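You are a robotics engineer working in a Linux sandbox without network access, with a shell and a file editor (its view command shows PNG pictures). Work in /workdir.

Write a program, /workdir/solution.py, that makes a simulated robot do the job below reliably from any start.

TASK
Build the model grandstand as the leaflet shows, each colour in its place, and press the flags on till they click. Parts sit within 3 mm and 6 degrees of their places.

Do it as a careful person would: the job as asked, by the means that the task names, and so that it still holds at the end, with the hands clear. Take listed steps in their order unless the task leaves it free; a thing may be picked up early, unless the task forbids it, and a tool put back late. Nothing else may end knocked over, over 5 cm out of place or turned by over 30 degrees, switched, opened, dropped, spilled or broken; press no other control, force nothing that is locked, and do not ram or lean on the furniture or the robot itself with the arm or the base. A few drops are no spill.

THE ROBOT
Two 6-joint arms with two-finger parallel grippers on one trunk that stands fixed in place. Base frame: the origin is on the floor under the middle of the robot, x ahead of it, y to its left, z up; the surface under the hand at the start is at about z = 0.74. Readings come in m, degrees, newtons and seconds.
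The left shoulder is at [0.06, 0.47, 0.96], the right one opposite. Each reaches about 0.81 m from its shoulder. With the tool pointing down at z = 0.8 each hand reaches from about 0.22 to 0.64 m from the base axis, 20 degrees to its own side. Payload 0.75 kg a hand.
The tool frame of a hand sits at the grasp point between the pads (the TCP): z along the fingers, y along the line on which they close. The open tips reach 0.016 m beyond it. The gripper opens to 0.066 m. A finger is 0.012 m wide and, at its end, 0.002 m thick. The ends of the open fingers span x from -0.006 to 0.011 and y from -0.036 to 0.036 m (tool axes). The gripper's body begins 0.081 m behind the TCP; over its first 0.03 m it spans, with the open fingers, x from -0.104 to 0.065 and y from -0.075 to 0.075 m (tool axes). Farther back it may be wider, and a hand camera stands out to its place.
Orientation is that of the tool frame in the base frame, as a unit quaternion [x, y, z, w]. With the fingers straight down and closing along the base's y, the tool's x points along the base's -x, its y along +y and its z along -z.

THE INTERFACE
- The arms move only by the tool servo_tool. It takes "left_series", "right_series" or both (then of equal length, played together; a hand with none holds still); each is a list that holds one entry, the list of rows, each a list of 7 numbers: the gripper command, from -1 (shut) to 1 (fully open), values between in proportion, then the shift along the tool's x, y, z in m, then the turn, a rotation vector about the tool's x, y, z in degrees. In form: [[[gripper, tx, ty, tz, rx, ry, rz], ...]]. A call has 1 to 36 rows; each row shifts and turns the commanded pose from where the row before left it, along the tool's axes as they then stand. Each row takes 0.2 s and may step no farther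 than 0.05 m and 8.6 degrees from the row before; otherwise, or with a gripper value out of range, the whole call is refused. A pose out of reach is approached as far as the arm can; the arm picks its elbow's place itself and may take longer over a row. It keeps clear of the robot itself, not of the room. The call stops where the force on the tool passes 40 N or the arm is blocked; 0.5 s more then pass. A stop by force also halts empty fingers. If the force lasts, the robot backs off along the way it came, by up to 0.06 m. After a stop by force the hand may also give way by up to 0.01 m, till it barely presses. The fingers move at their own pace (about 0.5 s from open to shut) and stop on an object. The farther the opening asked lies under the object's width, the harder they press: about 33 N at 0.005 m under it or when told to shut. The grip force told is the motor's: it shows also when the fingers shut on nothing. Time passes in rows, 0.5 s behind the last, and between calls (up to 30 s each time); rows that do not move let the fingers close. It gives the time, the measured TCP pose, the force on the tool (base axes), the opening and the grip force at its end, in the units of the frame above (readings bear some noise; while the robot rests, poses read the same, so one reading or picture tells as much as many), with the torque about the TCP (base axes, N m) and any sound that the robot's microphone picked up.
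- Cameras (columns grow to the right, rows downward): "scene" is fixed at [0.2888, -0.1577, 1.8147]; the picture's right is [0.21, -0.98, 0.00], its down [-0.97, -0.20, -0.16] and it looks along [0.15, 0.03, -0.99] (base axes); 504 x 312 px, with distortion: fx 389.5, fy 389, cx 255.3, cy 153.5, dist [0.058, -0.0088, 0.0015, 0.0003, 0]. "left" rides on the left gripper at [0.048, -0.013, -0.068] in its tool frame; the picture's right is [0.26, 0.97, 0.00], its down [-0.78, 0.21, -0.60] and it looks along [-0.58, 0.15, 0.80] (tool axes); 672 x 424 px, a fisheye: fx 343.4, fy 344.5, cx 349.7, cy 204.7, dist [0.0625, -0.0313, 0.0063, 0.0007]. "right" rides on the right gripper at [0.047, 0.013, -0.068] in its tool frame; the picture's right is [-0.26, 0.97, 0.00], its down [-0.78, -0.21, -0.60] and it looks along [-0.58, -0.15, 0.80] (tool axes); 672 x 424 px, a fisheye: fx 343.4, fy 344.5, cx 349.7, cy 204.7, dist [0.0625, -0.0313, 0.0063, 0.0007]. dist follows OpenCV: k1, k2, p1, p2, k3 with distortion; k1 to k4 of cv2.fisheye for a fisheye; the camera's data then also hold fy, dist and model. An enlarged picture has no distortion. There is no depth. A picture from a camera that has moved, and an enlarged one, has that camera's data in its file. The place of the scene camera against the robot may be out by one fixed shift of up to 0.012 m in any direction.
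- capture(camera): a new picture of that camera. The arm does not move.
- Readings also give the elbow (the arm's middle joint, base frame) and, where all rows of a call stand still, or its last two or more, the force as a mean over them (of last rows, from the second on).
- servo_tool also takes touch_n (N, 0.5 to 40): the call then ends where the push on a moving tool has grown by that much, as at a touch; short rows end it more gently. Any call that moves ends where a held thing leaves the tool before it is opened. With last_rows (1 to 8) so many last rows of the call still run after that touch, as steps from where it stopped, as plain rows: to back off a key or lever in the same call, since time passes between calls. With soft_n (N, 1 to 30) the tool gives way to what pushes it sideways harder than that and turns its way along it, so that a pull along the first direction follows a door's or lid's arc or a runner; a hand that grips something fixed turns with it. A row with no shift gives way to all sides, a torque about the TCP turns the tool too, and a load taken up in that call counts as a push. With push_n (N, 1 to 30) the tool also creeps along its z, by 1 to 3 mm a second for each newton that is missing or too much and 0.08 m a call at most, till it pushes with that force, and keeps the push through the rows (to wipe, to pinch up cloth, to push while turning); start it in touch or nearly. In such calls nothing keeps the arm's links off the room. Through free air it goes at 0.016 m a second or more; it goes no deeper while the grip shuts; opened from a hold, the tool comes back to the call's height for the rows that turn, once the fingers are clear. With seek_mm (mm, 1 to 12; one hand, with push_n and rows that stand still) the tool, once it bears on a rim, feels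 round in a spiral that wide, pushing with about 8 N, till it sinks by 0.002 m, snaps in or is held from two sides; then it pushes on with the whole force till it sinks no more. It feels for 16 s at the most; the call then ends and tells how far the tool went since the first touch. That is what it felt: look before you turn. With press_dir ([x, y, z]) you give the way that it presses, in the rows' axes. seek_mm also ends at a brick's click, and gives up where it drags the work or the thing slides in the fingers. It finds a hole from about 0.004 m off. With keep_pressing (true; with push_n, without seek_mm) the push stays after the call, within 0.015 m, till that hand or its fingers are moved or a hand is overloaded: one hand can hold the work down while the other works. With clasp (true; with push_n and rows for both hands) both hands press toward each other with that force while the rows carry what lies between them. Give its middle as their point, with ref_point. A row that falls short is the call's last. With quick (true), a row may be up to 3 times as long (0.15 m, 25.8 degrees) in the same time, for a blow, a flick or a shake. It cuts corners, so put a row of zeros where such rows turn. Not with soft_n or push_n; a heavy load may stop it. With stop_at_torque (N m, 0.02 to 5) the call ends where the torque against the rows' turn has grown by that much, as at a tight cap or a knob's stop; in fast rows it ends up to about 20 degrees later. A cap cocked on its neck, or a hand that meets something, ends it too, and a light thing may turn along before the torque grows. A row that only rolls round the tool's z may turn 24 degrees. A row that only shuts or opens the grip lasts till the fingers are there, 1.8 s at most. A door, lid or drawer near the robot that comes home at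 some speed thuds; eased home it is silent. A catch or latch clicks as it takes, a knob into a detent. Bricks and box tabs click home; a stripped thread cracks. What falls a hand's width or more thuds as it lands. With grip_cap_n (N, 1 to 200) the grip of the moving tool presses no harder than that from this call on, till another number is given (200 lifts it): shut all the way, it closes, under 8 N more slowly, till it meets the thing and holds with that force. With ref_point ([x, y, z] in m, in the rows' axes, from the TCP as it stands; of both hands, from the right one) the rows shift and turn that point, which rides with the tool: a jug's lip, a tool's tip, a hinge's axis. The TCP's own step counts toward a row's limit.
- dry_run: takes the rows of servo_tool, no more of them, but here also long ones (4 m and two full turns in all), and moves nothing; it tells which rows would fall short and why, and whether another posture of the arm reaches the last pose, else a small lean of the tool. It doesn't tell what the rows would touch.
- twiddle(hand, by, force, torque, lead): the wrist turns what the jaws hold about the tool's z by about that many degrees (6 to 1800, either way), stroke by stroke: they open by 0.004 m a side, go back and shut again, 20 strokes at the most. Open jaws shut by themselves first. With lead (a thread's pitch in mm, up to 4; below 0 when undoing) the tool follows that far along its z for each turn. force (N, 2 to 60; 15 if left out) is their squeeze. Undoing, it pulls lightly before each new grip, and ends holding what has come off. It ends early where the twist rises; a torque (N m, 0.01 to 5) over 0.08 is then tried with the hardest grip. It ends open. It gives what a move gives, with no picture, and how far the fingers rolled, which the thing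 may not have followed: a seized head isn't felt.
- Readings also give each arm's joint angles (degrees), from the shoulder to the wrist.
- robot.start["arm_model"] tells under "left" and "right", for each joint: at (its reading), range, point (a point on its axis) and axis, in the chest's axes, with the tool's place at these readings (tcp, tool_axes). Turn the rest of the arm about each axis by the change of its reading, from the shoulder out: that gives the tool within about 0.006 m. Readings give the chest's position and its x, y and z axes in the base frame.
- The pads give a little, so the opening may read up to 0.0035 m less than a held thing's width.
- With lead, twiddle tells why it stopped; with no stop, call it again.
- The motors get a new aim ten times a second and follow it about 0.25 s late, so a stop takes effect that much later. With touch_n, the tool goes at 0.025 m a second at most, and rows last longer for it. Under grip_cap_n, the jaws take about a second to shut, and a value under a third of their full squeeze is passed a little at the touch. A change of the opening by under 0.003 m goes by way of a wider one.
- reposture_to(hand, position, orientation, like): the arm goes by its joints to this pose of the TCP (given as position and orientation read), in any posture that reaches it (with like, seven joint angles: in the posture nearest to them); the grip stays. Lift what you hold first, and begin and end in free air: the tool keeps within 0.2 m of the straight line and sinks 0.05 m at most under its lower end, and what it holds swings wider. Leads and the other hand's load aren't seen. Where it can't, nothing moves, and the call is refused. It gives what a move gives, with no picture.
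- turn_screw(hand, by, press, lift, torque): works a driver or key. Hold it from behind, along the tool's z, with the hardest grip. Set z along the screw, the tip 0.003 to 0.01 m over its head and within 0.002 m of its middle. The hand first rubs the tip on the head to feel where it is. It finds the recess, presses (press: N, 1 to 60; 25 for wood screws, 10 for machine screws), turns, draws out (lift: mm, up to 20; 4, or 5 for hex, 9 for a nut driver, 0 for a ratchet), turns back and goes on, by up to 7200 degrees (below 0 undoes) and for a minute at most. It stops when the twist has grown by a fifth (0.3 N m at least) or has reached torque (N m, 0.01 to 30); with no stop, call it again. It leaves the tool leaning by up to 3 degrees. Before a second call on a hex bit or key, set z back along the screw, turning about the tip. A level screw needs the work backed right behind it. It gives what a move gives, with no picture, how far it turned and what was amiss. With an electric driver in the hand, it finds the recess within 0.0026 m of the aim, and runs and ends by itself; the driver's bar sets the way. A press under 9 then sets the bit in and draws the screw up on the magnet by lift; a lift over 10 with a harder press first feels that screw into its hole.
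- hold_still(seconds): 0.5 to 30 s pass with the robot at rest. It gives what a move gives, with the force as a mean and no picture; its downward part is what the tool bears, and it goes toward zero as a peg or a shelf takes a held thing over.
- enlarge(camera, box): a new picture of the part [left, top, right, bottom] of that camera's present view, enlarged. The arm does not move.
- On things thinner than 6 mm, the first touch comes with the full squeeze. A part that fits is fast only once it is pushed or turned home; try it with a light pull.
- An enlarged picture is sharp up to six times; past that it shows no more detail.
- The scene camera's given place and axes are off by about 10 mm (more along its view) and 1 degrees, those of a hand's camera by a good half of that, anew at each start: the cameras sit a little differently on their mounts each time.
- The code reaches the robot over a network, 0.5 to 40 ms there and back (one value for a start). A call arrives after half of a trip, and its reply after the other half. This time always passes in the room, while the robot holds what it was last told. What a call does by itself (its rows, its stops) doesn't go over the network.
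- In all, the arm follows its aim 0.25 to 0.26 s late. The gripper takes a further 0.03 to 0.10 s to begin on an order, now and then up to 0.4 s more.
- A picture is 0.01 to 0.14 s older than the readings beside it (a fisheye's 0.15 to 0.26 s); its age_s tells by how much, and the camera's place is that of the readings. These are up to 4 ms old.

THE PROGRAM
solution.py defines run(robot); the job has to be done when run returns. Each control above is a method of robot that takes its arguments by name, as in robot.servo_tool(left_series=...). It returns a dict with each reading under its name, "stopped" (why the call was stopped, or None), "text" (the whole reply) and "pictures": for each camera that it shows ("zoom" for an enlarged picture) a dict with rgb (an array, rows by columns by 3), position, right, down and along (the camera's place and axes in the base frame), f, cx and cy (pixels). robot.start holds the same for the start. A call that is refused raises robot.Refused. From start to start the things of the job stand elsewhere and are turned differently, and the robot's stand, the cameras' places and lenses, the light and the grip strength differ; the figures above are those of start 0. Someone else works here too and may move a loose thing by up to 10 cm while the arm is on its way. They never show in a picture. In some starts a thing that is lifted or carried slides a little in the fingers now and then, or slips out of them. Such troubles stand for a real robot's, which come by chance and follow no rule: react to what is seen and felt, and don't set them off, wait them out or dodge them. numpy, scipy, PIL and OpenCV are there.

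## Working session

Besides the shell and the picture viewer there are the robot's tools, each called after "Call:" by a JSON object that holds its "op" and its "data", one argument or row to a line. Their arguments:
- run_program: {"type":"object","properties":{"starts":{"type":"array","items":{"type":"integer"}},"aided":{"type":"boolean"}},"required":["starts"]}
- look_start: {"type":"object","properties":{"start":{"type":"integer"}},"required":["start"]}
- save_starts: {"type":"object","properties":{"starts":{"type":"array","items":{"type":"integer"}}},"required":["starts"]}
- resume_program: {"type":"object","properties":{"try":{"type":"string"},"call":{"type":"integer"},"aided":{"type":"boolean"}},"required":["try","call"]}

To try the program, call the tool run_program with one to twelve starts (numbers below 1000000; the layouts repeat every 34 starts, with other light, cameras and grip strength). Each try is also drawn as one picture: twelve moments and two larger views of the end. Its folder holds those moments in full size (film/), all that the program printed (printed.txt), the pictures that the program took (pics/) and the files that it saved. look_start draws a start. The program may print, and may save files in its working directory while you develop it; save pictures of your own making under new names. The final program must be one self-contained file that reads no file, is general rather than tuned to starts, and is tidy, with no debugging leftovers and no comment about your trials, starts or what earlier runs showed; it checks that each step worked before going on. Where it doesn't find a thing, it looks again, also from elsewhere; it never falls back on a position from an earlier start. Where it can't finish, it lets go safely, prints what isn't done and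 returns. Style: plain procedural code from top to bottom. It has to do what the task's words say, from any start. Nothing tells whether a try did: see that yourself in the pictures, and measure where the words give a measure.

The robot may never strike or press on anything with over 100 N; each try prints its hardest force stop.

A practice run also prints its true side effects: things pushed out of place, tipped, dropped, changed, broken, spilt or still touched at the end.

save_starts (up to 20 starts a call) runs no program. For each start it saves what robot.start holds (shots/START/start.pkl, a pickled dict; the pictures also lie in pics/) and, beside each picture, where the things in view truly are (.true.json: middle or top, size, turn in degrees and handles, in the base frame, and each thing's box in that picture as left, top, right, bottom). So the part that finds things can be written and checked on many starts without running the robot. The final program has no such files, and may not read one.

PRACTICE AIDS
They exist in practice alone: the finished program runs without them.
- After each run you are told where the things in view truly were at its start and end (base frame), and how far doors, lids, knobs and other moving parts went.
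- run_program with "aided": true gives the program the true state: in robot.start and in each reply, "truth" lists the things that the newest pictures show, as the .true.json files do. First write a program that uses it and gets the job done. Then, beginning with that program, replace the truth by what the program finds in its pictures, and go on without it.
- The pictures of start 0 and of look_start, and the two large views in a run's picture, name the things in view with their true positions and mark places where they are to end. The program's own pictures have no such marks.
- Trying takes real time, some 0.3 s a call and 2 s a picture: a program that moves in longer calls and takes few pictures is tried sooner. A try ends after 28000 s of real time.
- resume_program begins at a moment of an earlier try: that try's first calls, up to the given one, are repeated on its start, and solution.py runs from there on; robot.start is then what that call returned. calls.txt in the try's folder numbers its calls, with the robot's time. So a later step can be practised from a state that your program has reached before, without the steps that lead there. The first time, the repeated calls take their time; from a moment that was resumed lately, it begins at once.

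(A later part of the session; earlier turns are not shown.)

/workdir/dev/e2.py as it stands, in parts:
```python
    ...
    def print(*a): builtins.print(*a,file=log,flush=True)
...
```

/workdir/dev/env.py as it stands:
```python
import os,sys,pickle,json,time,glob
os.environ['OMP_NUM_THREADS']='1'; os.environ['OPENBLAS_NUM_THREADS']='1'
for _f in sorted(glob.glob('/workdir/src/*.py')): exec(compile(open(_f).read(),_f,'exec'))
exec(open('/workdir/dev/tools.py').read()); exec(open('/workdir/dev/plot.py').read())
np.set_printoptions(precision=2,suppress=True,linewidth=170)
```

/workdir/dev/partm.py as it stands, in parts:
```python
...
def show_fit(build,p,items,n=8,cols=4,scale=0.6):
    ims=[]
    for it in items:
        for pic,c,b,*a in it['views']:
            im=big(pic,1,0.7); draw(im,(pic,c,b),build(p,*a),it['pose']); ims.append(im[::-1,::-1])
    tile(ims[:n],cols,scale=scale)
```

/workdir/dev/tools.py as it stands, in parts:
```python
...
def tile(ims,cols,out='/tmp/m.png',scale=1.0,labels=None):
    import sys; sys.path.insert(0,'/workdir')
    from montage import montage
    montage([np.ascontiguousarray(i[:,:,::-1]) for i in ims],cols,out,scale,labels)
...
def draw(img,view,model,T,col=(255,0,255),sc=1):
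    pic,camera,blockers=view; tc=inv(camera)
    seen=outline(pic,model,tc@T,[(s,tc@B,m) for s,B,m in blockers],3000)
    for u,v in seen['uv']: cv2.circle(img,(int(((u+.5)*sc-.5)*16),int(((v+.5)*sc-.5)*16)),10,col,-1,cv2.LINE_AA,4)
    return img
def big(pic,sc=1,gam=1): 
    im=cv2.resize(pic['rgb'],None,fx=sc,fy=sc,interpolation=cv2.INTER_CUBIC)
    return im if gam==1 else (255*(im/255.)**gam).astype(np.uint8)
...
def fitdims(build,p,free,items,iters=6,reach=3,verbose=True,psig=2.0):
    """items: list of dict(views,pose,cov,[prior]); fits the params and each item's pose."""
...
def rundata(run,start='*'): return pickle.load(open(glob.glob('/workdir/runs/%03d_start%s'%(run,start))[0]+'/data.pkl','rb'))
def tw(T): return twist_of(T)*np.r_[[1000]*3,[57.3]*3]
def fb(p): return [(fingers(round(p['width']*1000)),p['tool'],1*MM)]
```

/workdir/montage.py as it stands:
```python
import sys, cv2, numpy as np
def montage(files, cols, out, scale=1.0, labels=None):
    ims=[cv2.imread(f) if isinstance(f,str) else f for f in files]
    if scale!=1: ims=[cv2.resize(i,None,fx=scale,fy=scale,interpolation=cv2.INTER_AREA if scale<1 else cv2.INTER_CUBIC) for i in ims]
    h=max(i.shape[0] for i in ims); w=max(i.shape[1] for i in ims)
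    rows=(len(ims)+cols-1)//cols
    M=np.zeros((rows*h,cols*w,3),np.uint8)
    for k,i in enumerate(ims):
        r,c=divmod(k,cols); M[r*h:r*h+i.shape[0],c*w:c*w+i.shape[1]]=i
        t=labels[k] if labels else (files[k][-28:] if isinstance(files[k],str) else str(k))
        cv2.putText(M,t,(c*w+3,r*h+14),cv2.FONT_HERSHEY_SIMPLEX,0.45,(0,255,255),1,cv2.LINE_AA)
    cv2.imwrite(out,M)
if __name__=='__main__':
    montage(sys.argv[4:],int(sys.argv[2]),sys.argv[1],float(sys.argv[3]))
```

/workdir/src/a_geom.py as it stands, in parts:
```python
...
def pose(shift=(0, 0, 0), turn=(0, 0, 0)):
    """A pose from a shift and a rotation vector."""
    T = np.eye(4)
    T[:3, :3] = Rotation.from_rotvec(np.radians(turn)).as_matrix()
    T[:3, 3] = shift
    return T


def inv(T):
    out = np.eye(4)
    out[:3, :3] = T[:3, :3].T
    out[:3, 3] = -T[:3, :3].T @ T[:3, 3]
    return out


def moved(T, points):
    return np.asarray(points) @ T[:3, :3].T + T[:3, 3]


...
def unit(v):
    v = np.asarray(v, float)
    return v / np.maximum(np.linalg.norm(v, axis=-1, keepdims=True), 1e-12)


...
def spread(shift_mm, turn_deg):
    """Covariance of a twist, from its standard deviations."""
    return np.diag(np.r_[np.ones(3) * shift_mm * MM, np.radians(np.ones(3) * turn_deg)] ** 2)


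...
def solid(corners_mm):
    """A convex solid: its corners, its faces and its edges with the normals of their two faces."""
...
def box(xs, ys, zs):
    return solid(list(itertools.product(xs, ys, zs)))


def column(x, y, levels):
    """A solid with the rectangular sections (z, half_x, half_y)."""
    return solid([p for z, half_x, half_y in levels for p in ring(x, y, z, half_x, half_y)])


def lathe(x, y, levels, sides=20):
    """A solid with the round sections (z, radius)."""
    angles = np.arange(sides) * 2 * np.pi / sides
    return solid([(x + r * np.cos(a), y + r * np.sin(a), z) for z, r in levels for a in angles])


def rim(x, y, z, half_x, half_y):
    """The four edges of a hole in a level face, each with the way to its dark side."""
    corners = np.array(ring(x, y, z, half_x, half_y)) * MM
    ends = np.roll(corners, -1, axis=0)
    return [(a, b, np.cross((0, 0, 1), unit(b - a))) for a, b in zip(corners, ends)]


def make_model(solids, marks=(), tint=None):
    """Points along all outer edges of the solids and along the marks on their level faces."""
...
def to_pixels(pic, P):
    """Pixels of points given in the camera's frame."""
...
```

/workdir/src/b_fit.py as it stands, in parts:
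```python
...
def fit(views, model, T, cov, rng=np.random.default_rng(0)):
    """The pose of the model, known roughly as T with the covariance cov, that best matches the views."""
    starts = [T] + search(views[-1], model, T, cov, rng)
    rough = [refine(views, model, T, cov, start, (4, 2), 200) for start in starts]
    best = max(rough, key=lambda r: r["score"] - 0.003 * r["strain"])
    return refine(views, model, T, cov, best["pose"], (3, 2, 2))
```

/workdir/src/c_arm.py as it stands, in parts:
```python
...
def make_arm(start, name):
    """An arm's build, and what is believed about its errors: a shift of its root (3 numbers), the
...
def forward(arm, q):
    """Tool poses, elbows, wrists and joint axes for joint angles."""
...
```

Call:
{"op": "run_program", "data": {
  "starts": [1]
}}

```text
start 1: the program ran to its end; ended at 94 s after 82 calls; force stops 1, the hardest at 40 N; side effects: none; picture: runs/013_start1/film.png
truly, at the start (base frame, m): stepped frame middle [0.495, -0.255, 0.78], turned -90.0 degrees; stepped frame middle [0.495, -0.307, 0.78], turned -90.0 degrees; stepped frame middle [0.495, -0.359, 0.78], turned -90.0 degrees; seat row middle [0.316, 0.205, 0.755], turned -90.0 degrees; spectator figure middle [0.451, -0.591, 0.754], turned 69.0 degrees; seat row middle [0.262, 0.205, 0.755], turned -90.0 degrees; spectator figure middle [0.282, -0.032, 0.76], turned 131.0 degrees; seat row middle [0.37, 0.205, 0.755], turned -90.0 degrees; spectator figure middle [0.288, 0.001, 0.76], turned 94.0 degrees; wall panel middle [0.4, -0.365, 0.796], turned -90.0 degrees; advert board middle [0.338, -0.43, 0.762], turned -90.0 degrees; advert board middle [0.338, -0.295, 0.762], turned -90.0 degrees; roof post middle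 [0.465, -0.42, 0.806], turned -90.0 degrees; roof post middle [0.465, -0.472, 0.806], turned -90.0 degrees; roof post middle [0.52, -0.42, 0.806], turned -90.0 degrees; roof post middle [0.52, -0.472, 0.806], turned -90.0 degrees
truly, at the end (base frame, m): stepped frame middle [0.495, -0.255, 0.78], turned -90.0 degrees; stepped frame middle [0.495, -0.307, 0.78], turned -90.0 degrees; stepped frame middle [0.495, -0.359, 0.78], turned -90.0 degrees; seat row middle [0.316, 0.205, 0.755], turned -90.0 degrees; spectator figure middle [0.451, -0.591, 0.754], turned 69.0 degrees; seat row middle [0.262, 0.205, 0.755], turned -90.0 degrees; spectator figure middle [0.282, -0.032, 0.76], turned 131.0 degrees; seat row middle [0.37, 0.205, 0.755], turned -90.0 degrees; spectator figure middle [0.288, 0.001, 0.76], turned 94.0 degrees; wall panel middle [0.4, -0.365, 0.796], turned -90.0 degrees; advert board middle [0.338, -0.43, 0.762], turned -90.0 degrees; advert board middle [0.338, -0.295, 0.762], turned -90.0 degrees; roof post middle [0.465, -0.42, 0.806], turned -90.0 degrees; roof post middle [0.465, -0.472, 0.806], turned -90.0 degrees; roof post middle [0.52, -0.42, 0.806], turned -90.0 degrees; roof post middle [0.52, -0.472, 0.806], turned -90.0 degrees
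right [0.9  0.97 0.96 0.96 0.96 0.96]
left [0.92 0.97 0.93 0.95 0.95 0.96]
STOP stopped in row 14 (right hand): the force on the tool passed its limit at 40 N (the readings are from after the stop); the commanded pose is now the measured one
skip lying0 [ 0.649 -0.473  0.937]
```

```bash
cd /workdir; cat dev/pp.py; grep -n "stopped" -r runs/013_start1/calls.txt | head; python dev/pp.py 13 4 0.6 1 'flag.*_z0|lying.*_z0|lying1$|fig3_z0|flag0$'
```

```text
import pickle,glob,sys,numpy as np,cv2,re
sys.path.insert(0,"/workdir")
from montage import montage
# pp.py run[:start] cols scale rot regex
r=sys.argv[1].split(':'); d=glob.glob('/workdir/runs/%03d_start%s'%(int(r[0]),r[1] if len(r)>1 else '*'))[0]
LOG,P=pickle.load(open(d+'/data.pkl','rb'))
ks=[k for k in P if re.fullmatch(sys.argv[5],k)]
ims=[np.ascontiguousarray((P[k]['rgb'][::-1,::-1] if int(sys.argv[4]) else P[k]['rgb'])[:,:,::-1]) for k in ks]
montage(ims,int(sys.argv[2]),'/tmp/m.png',float(sys.argv[3]),ks)
```

View /tmp/m.png

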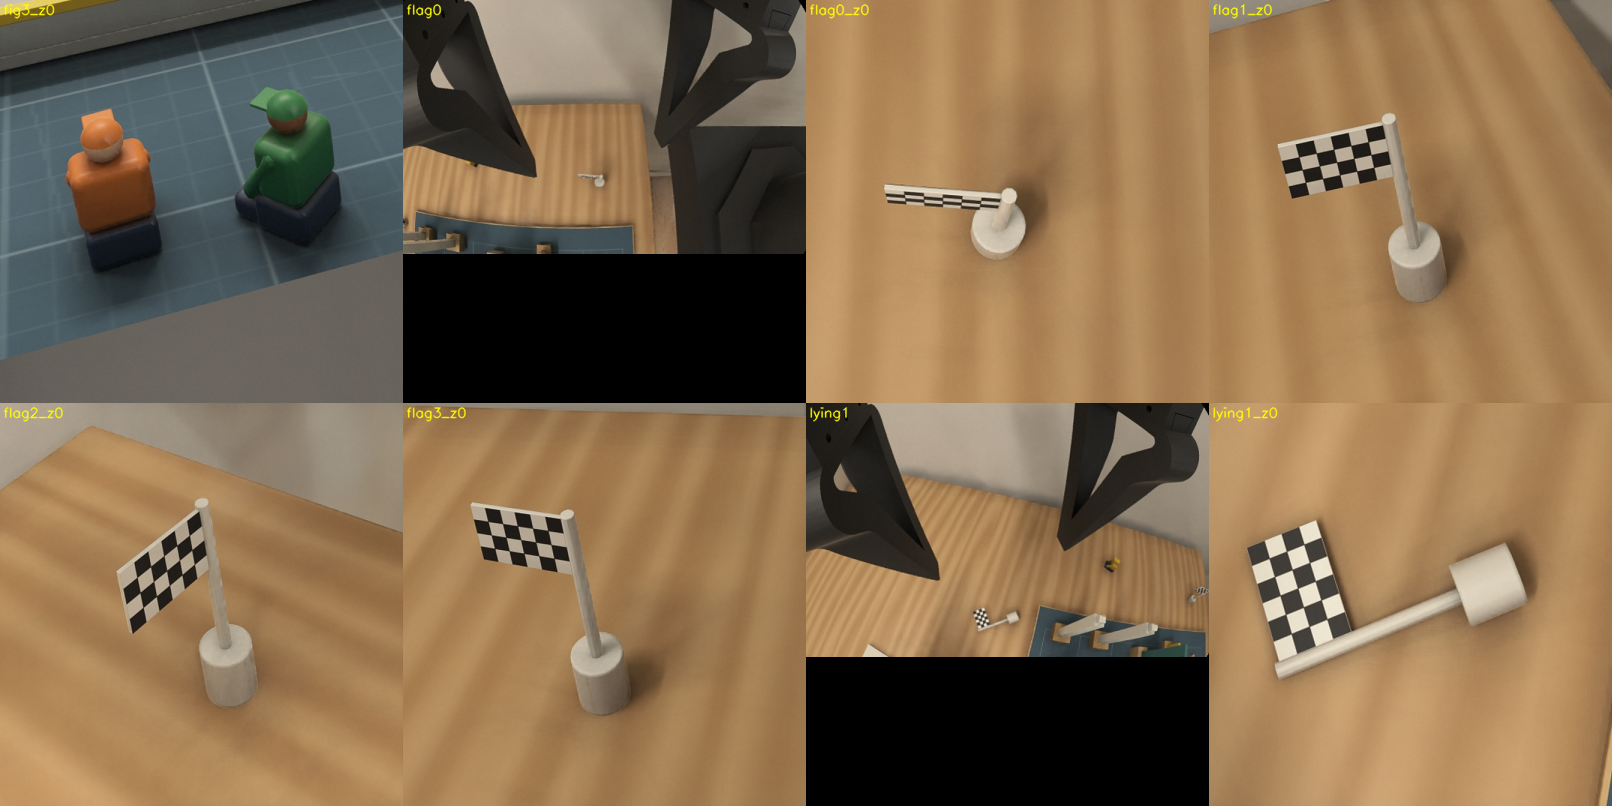

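View /workdir/runs/013_start1/film.png

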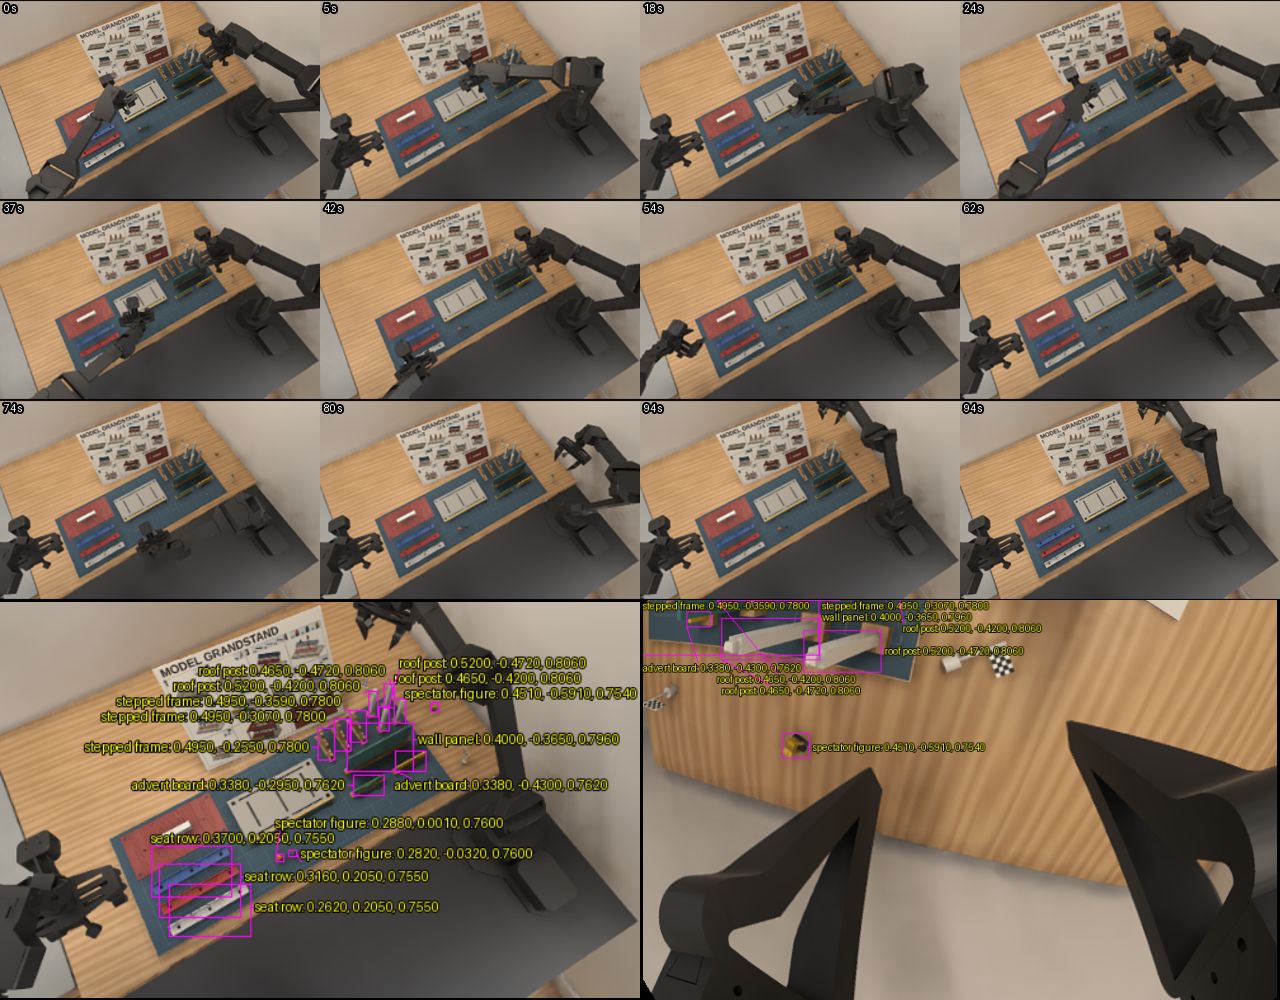

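```bash
cd /workdir; cat > /tmp/a.py <<'E'
exec(open('/workdir/dev/env.py').read())
LOG,P=rundata(13)
st=pickle.load(open('shots/1/start.pkl','rb')); R=make_arm(st,'right')
for l in LOG[-14:]:
    print(l['arm'],round(l['t'],1),'q',l['q'],'q1',l['q1'],'err',l['err'],l['F'], forward(R,l['q1'])[0][:3,3].round(3))
print(R['limits'],R['shoulder'])
E
python /tmp/a.py; sed -n 60,72p runs/013_start1/calls.txt | cut -c1-250; python dev/pp.py 13 4 0.6 1 'row._z.'
```

```text
left 54.0 q [  9.9    0.3  129.26  51.51  34.76 -86.13] q1 [  9.73  -1.1  130.13  52.64  35.1  -87.41] err [-3.79 -0.54  5.49] [-6.9, 0.0, -0.9] [ 0.41 -0.32  0.92]
left 57.4 q [   9.09   45.63   52.03   28.86   96.55 -120.23] q1 [   8.81   47.     51.53   28.3    96.56 -119.2 ] err [  1.6    4.01 -10.63] [-16.8, 2.6, -1.2] [ 0.55 -0.3   0.91]
left 62.0 q [ 34.79 -13.94 105.71   2.99  86.77  35.62] q1 [ 34.78 -14.87 106.56   2.36  86.09  35.58] err [-0.56  3.14  0.19] [0.9, -1.7, -4.8] [ 0.29 -0.3   1.06]
right 65.9 q [ 67.79  60.37  27.58  -6.37 107.21 -18.63] q1 [ 68.06  61.58  27.16  -6.7  107.3  -18.2 ] err [-1.62 -0.19 -9.46] [-4.4, -9.7, 0.5] [0.28 0.02 0.87]
right 68.5 q [ 55.77  18.45 106.44  23.46  37.59 -46.78] q1 [ 55.5   18.34 106.31  23.56  37.91 -47.01] err [ 1.51 -0.78  1.35] [6.7, 8.8, -2.2] [ 0.28 -0.06  0.87]
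right 71.0 q [ 71.55  14.84 115.16 -31.32  26.95  56.18] q1 [ 71.61  14.11 115.37 -31.69  26.61  56.66] err [-0.28  1.14  5.16] [2.3, 5.1, -2.4] [ 0.25 -0.06  0.87]
right 73.6 q [ 84.38  30.04  92.7  -41.62  61.79 110.86] q1 [ 84.51  30.68  93.41 -42.11  61.38 111.3 ] err [-0.77 -3.09 -7.93] [-0.3, -10.5, 1.0] [ 0.22 -0.02  0.86]
right 76.3 q [ 32.46  -6.63 108.75  -0.45  78.99  36.95] q1 [ 32.4   -6.84 108.85   0.28  79.19  36.59] err [-2.24  1.11  0.68] [0.1, -0.2, -6.1] [ 0.32 -0.3   1.  ]
right 79.6 q [-42.12  -6.71 127.32  11.37  71.15  47.25] q1 [-31.56 -10.77 129.16  11.58  72.52  45.22] err [11.45 48.46 10.84] [0.8, 0.5, -2.1] [ 0.28 -0.56  0.93]
right 82.2 q [ 21.08 -12.87 142.25 -31.48  66.84 132.47] q1 [ 21.41 -14.16 141.99 -31.82  66.81 132.89] err [3.54 1.56 5.56] [0.0, -0.8, 0.9] [ 0.27 -0.49  0.91]
right 84.5 q [  9.92   9.99 118.35 -22.66  81.74 153.85] q1 [  9.93  11.   118.31 -22.69  81.85 153.8 ] err [-1.19 -0.28 -4.24] [-7.7, -1.3, 0.7] [ 0.32 -0.5   0.89]
right 87.9 q [ 36.43 -30.35 159.87 -41.07  62.88 124.47] q1 [ 36.51 -30.66 159.63 -41.33  63.12 125.32] err [1.73 0.41 2.25] [5.5, 4.0, 1.4] [ 0.23 -0.49  0.9 ]
right 90.8 q [ -4.75  -2.55 104.17  -0.45  79.51  -0.27] q1 [ -4.8   -2.04 104.34   0.03  79.43  -0.79] err [-0.02  1.36 -3.83] [-8.6, 1.3, -3.8] [ 0.4 -0.5  1. ]
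right 93.7 q [-2.28 48.02 37.    3.82 98.92 62.67] q1 [-2.26 48.88 36.23  3.58 99.19 62.57] err [ 1.06 -0.67 -4.38] [-21.4, -0.3, -3.7] [ 0.61 -0.48  0.94]
[[-175.  175.]
 [-104.   70.]
 [   2.  178.]
 [-175.  175.]
 [-105.  126.]
 [-175.  175.]] [ 0.06 -0.47  0.96]
60 71.0 s servo_tool
61 71.0 s capture
62 71.0 s enlarge
63 73.6 s servo_tool
64 73.6 s capture
65 73.6 s enlarge
66 76.3 s servo_tool
67 79.6 s servo_tool
68 79.6 s capture
69 79.6 s enlarge
70 82.2 s servo_tool
71 82.2 s capture
72 82.2 s enlarge
```

View /tmp/m.png

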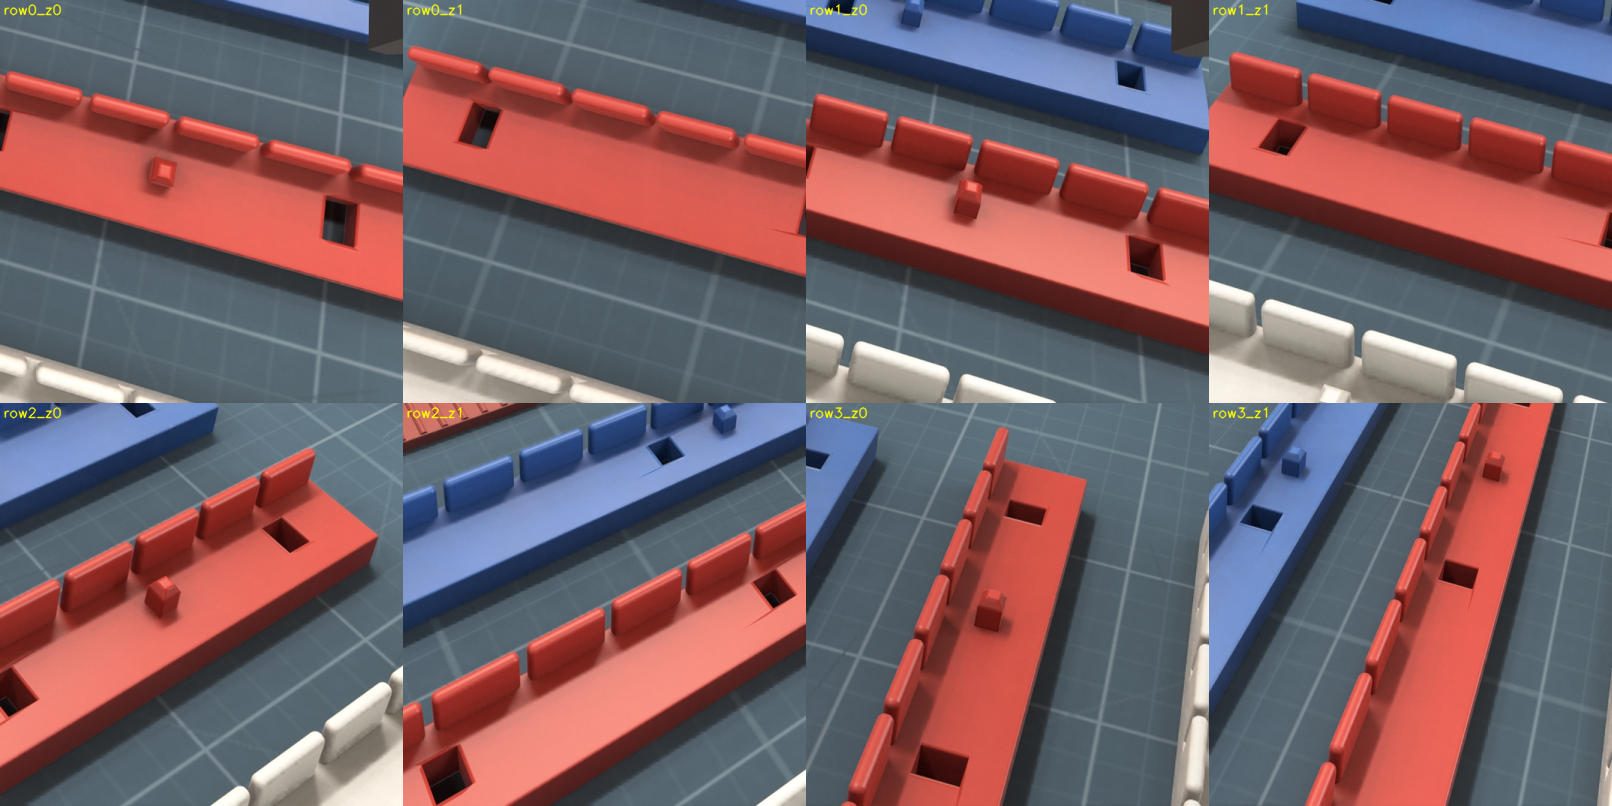

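```bash
cd /workdir; python dev/pp.py 13 4 0.6 1 'roof._z.|fig[012]_z0'
```

```text
(no output)
```

View /tmp/m.png

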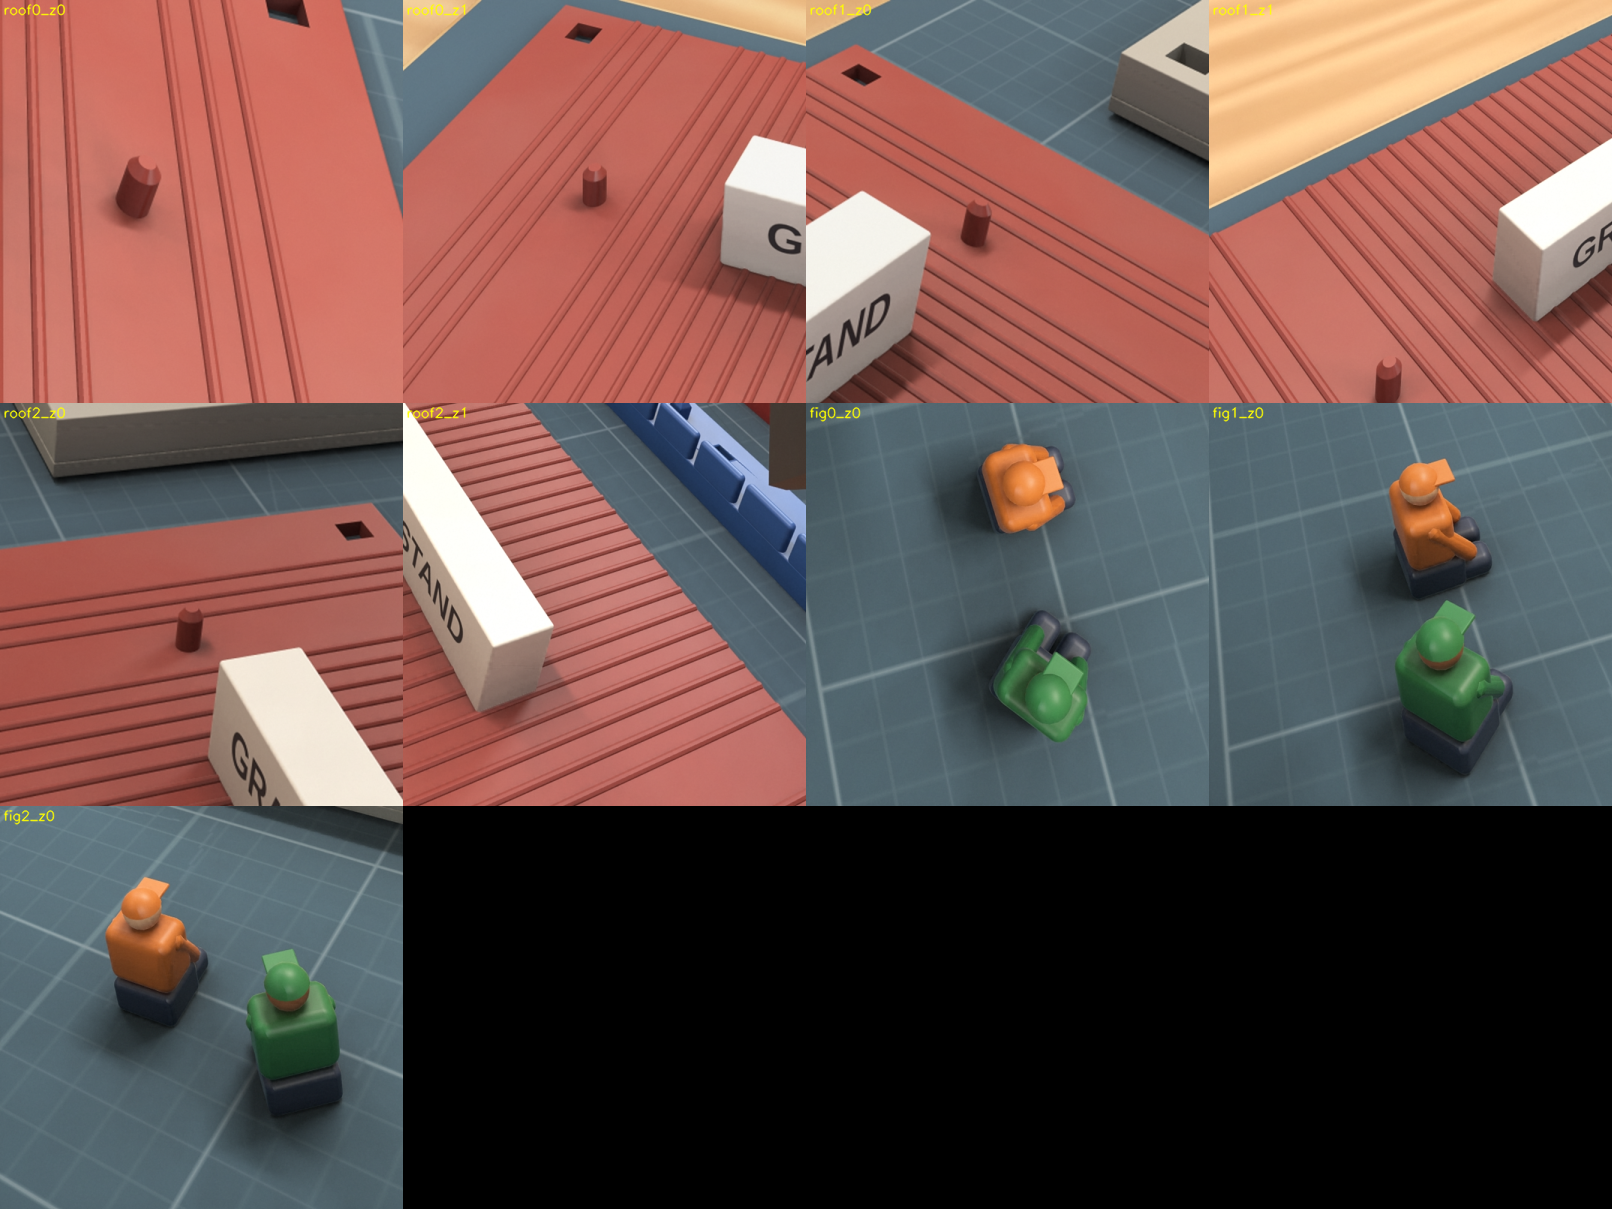

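```bash
cd /workdir; cat > /tmp/a.py <<'E'
exec(open('/workdir/dev/env.py').read()); exec(open('/workdir/dev/partm.py').read())
LOG,P=rundata(13)
def row_m(p,peg):
    s=[box((-12,12),(-100,100),(0,p['h']))]
    for k in range(10):
        y=k*20-90; s.append(solid(section_(p['h'],(p['b0'],p['b1']),(y-p['bl'],y+p['bl']))+section_(18.2,(p['b0'],p['b1']),(y-p['bl'],y+p['bl']))+section_(19,(p['b0']+.7,p['b1']-.7),(y-p['bl']+.7,y+p['bl']-.7))))
    s.append(column(p['gx'],peg+p['gy'],[(p['h'],p['g'],p['g']),(p['g1'],p['g'],p['g']),(p['g2'],p['gt'],p['gt'])]))
    return make_model(s,[e for y in(-80,0,80) for e in rim(p['hx'],y,p['h'],p['hl'],p['hw'])])
section_=section
p=dict(h=10,b0=9.4,b1=12,bl=8.7,gx=0,gy=0,g=2.5,g1=14,g2=16,gt=1.3,hx=0,hl=4.3,hw=3.4)
items=[]
for k in range(4):
    vs=[(P[n],P[n]['camera'],fb(P[n]),-40) for n in ('row%d'%k,'row%d_z0'%k,'row%d_z1'%k)]
    T=pose((0.316,0.205,0.746)); M=row_m(p,-40)
    r=fit([v[:3] for v in vs[:1]],M,T,spread(3,0.7)); r=fit([v[:3] for v in vs],M,r['pose'],spread(1,0.4)); print(tw(inv(T)@r['pose']),r['score'])
    items.append(dict(views=vs,pose=r['pose'],cov=spread(3,1)))
p=fitdims(row_m,p,list(p),items)
for it in items: it['views']=it['views'][1:]
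show_fit(row_m,p,items)
E
python /tmp/a.py
```

```text
[ 3.63  0.54 -4.5  -0.01  0.23 -0.07] 0.647157294461055
[ 3.37  0.25 -3.59  0.1  -0.11 -0.08] 0.5647463249123994
[ 2.27  0.71 -5.57  0.21 -0.26  0.05] 0.5436320662936467
[ 1.63  1.54 -4.49  0.43 -0.34  0.05] 0.5927865770340178
h=8.73(0.03) b0=9.40(0.02) b1=11.80(0.02) bl=8.70(0.01) gx=-0.08(0.03) gy=0.01(0.03) g=2.51(0.02) g1=14.06(0.08) g2=15.81(0.05) gt=1.29(0.02) hx=-0.03(0.01) hl=4.46(0.01) hw=3.46(0.01) | med resid 0.33 px
```

View /tmp/m.png

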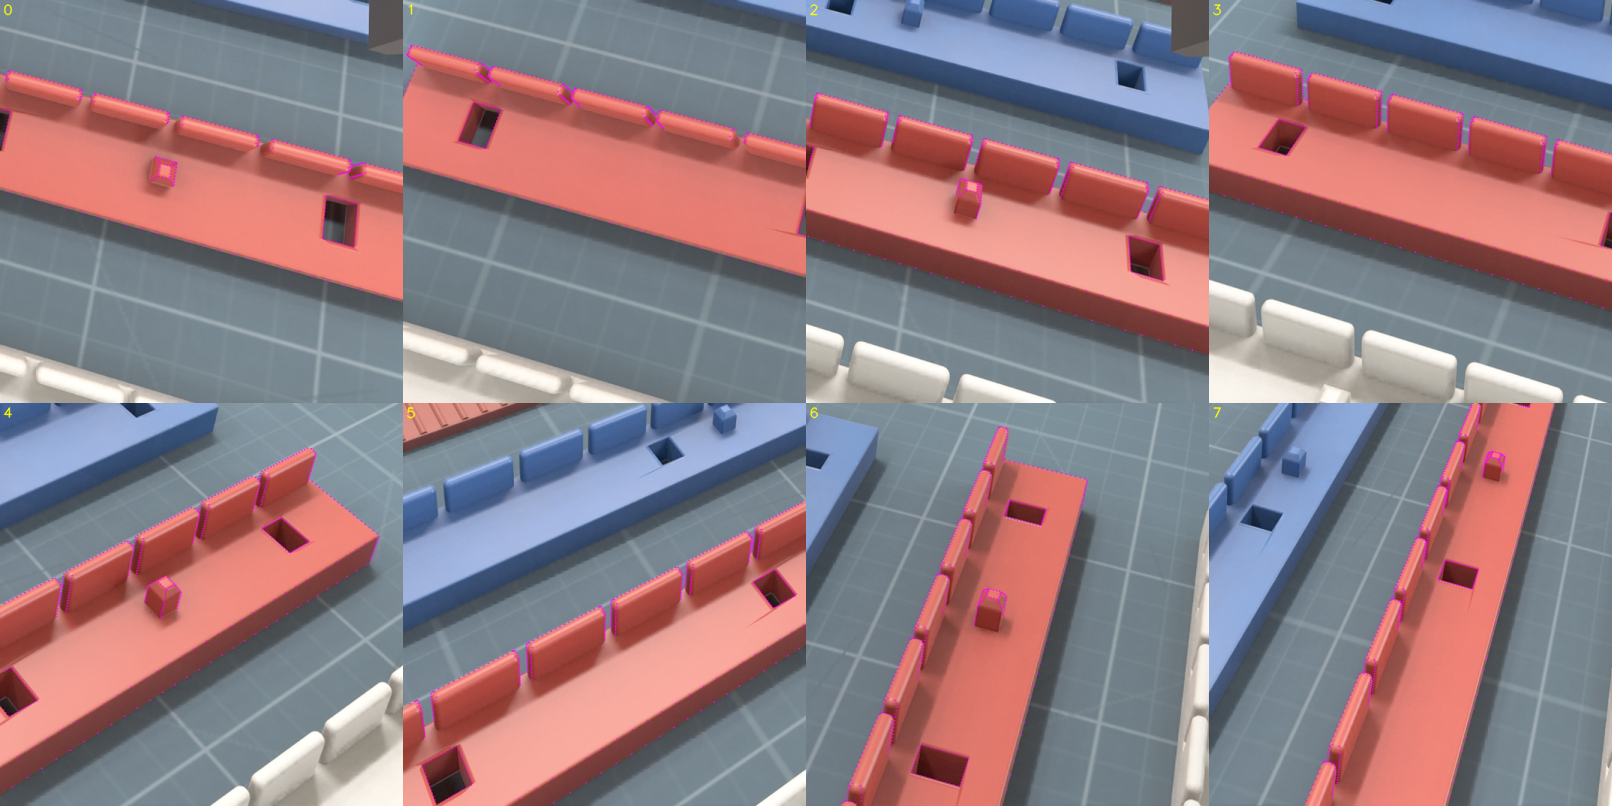

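```bash
cd /workdir; cat > /tmp/a.py <<'E'
exec(open('/workdir/dev/env.py').read())
LOG,P=rundata(13); LOG2,P2=rundata(12)
print([k for k in P2 if 'fig' in k])
ims=[]
for k in range(4):
    p=P['fig%d_z0'%k]
    for c in ((0.282,-0.032,0.76),(0.288,0.001,0.76)):
        u,v=to_pixels(p,moved(inv(p['camera']),c)).astype(int); im=cv2.copyMakeBorder(p['rgb'],200,200,200,200,0)
        ims.append((255*(cv2.resize(im[v+50:v+350,u+50:u+350],(400,400),interpolation=cv2.INTER_CUBIC)/255.)**0.6).astype(np.uint8)[::-1,::-1])
for k in P2:
    if re.match('fig_z',k) if 0 else k.startswith('fig_z'): ims.append(cv2.resize(big(P2[k],1,0.6),(400,400))[::-1,::-1])
tile(ims,4)
E
python /tmp/a.py
```

```text
['fig_hover', 'fig_open', 'fig_shut', 'fig_held', 'fig_v0', 'fig_z00', 'fig_v1', 'fig_z10', 'fig_v2', 'fig_z20', 'fig_v3', 'fig_z30', 'fig_v4', 'fig_z40', 'fig_over']
```

View /tmp/m.png

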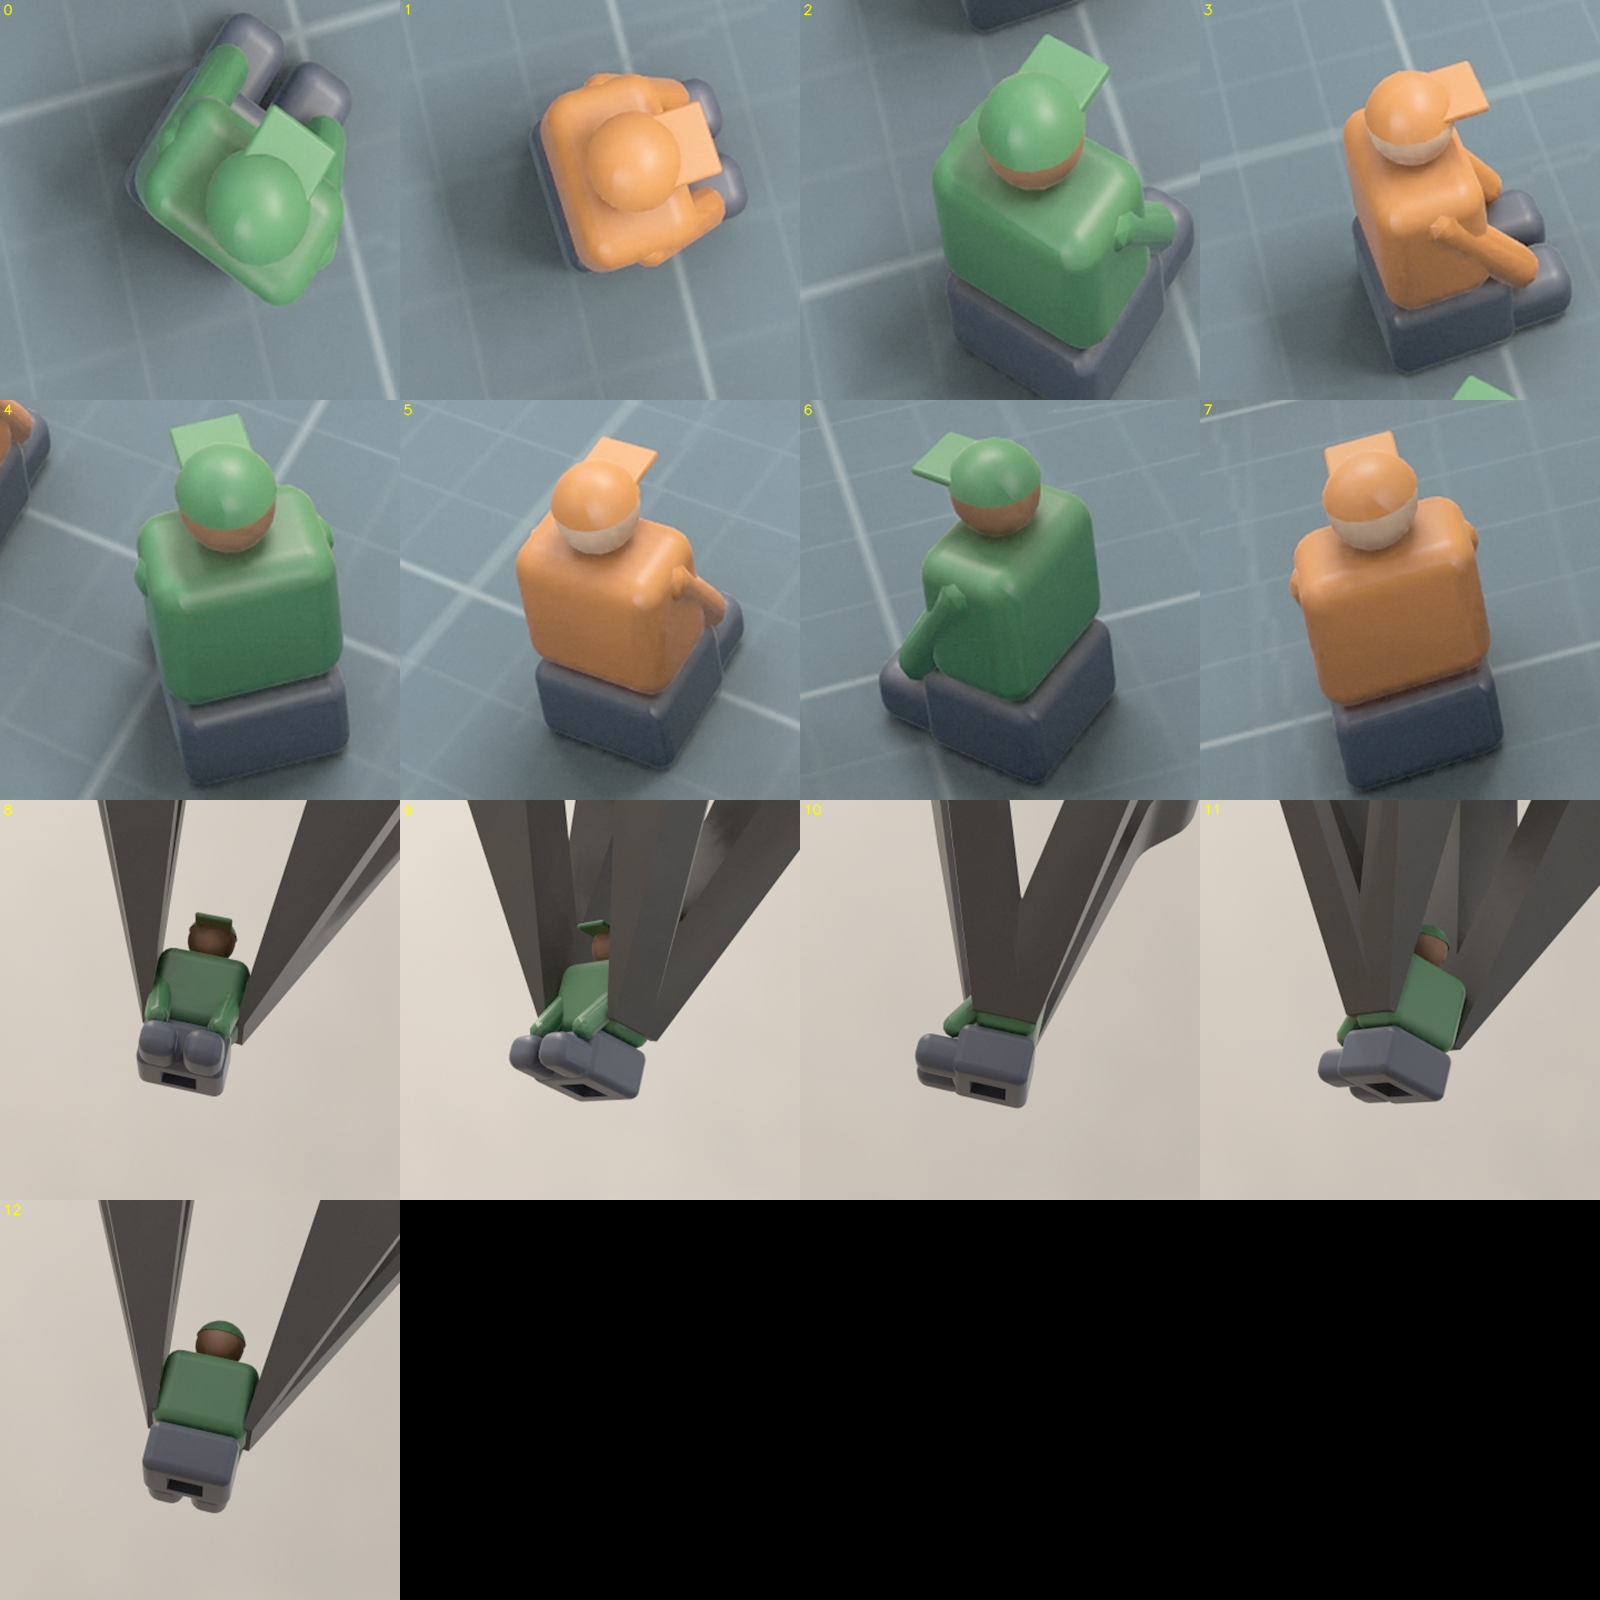

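```bash
cd /workdir; cat >> dev/partm.py <<'E'
BALL=unit([d for d in itertools.product((-1,0,1),repeat=3) if any(d)])
def pebble(xs,ys,zs,r):
    core=np.array(list(itertools.product(*[(lo+r,hi-r) for lo,hi in (xs,ys,zs)])))
    return solid((core[:,None]+r*BALL).reshape(-1,3))
def capsule(a,b,r): return solid((np.array([a,b])[:,None]+r*BALL).reshape(-1,3))
def fig_m(p):
    s=[pebble((-p['hx'],p['hx']),(-p['hy'],p['hy']),(0,p['hz']),p['hr']),pebble((p['t0'],p['t1']),(-p['ty'],p['ty']),(p['tb'],p['tz']),p['tr']),
       lathe(p['cx'],0,[(p['cz']+p['cr']*np.sin(a),p['cr']*np.cos(a)) for a in np.radians((-60,-20,15,50,80))],12),
       box((p['b0'],-2),(-p['by'],p['by']),(p['bz'],p['bz']+0.7))]
    for k in(-1,1):
        s.append(pebble((p['l0'],-4),sorted((k*p['l1'],k*p['l2'])),(p['l3'],p['l4']),p['lr']))
        s.append(capsule((p['a0'],k*p['a1'],p['a2']),(p['a3'],k*p['a4'],p['a5']),p['ar']))
    return make_model(s)
p_fig=dict(hx=6,hy=7,hz=9,hr=1,t0=-4,t1=5,ty=7,tb=9,tz=21,tr=2,cx=0,cz=24.4,cr=3.6,b0=-7,by=3,bz=26,l0=-12,l1=0.7,l2=6.5,l3=1.5,l4=8,lr=2,a0=-1,a1=6,a2=18,a3=-7,a4=5,a5=10,ar=1.6)
def flag_m(p):
    return make_model([lathe(0,0,[(0,p['r']),(p['h'],p['r'])],16),lathe(0,0,[(p['h'],p['pr']),(p['ph'],p['pr'])],8),box((-p['t'],p['t']),(-p['c'],-p['pr']),(p['c0'],p['c1']))])
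p_flag=dict(r=6,h=13,pr=1.6,ph=55,t=0.5,c=26,c0=39,c1=54)
E
cat > /tmp/a.py <<'E'
exec(open('/workdir/dev/env.py').read()); exec(open('/workdir/dev/partm.py').read())
LOG,P=rundata(13); LOG2,P2=rundata(12)
p=dict(p_fig); M=fig_m(p); print(len(M['at']))
items=[]
for c,yaw in (((0.282,-0.032,0.746),221),((0.288,0.001,0.746),184)):
  T=pose(c,(0,0,yaw))@pose((0.003,0,0))
  for k in range(4):
    n='fig%d_z0'%k; vs=[(P[n],P[n]['camera'],[])]
    r=max((fit(vs,M,T,spread(3,1.5)) for _ in range(3)),key=lambda r:r['score']); print(tw(inv(T)@r['pose']),r['score'])
    items.append(dict(views=vs,pose=r['pose'],prior=T,cov=spread(2.5,0.7)))
p=fitdims(fig_m,p,list(p),items,psig=1)
ims=[]
for it in items:
    pic,c,b=it['views'][0]; im=big(pic,1,0.7); draw(im,(pic,c,b),fig_m(p),it['pose']); u,v=to_pixels(pic,moved(inv(c)@it['pose'],(0,0,0.014))).astype(int)
    im=cv2.copyMakeBorder(im,200,200,200,200,0); ims.append(cv2.resize(im[v+50:v+350,u+50:u+350],(400,400))[::-1,::-1])
tile(ims,4); print({k:round(float(v),1) for k,v in p.items()})
E
python /tmp/a.py
```

```text
2169
[-5.64  2.24  1.04 -0.75  1.61  2.16] 0.3560246614280163
[-2.83  4.21 -0.75  0.89 -0.96 -0.4 ] 0.2813001842230039
[-1.68  3.31  0.3  -0.33  1.08  1.02] 0.3228795513413363
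[-0.69 -0.67  0.82 -2.08 -1.3   1.58] 0.3186648479975388
[-4.88 -1.01  2.34  0.11  0.38  0.26] 0.3638694755927011
[-4.32  2.74 -0.45  3.65 -0.21 -0.72] 0.35682590681333026
[-3.38  0.74 -0.84 -0.24 -0.34 -0.43] 0.3451167929637776
[ 2.24 -1.16  4.79 -1.86  2.54  0.24] 0.32993294456383687
hx=5.83(0.04) hy=6.84(0.03) hz=8.60(0.15) hr=1.35(0.08) t0=-4.50(0.06) t1=5.39(0.05) ty=7.40(0.03) tb=8.52(0.08) tz=21.47(0.11) tr=2.35(0.04) cx=-0.01(0.07) cz=24.97(0.13) cr=4.12(0.02) b0=-6.49(0.08) by=2.88(0.02) bz=25.84(0.14) l0=-11.79(0.07) l1=0.61(0.04) l2=6.36(0.05) l3=-0.04(0.11) l4=6.07(0.10) lr=1.75(0.10) a0=-0.03(0.09) a1=6.35(0.04) a2=18.44(0.12) a3=-6.98(0.06) a4=4.96(0.03) a5=8.14(0.08) ar=1.89(0.02) | med resid 0.36 px
{'hx': 5.8, 'hy': 6.8, 'hz': 8.6, 'hr': 1.3, 't0': -4.5, 't1': 5.4, 'ty': 7.4, 'tb': 8.5, 'tz': 21.5, 'tr': 2.4, 'cx': -0.0, 'cz': 25.0, 'cr': 4.1, 'b0': -6.5, 'by': 2.9, 'bz': 25.8, 'l0': -11.8, 'l1': 0.6, 'l2': 6.4, 'l3': -0.0, 'l4': 6.1, 'lr': 1.8, 'a0': -0.0, 'a1': 6.3, 'a2': 18.4, 'a3': -7.0, 'a4': 5.0, 'a5': 8.1, 'ar': 1.9}
```

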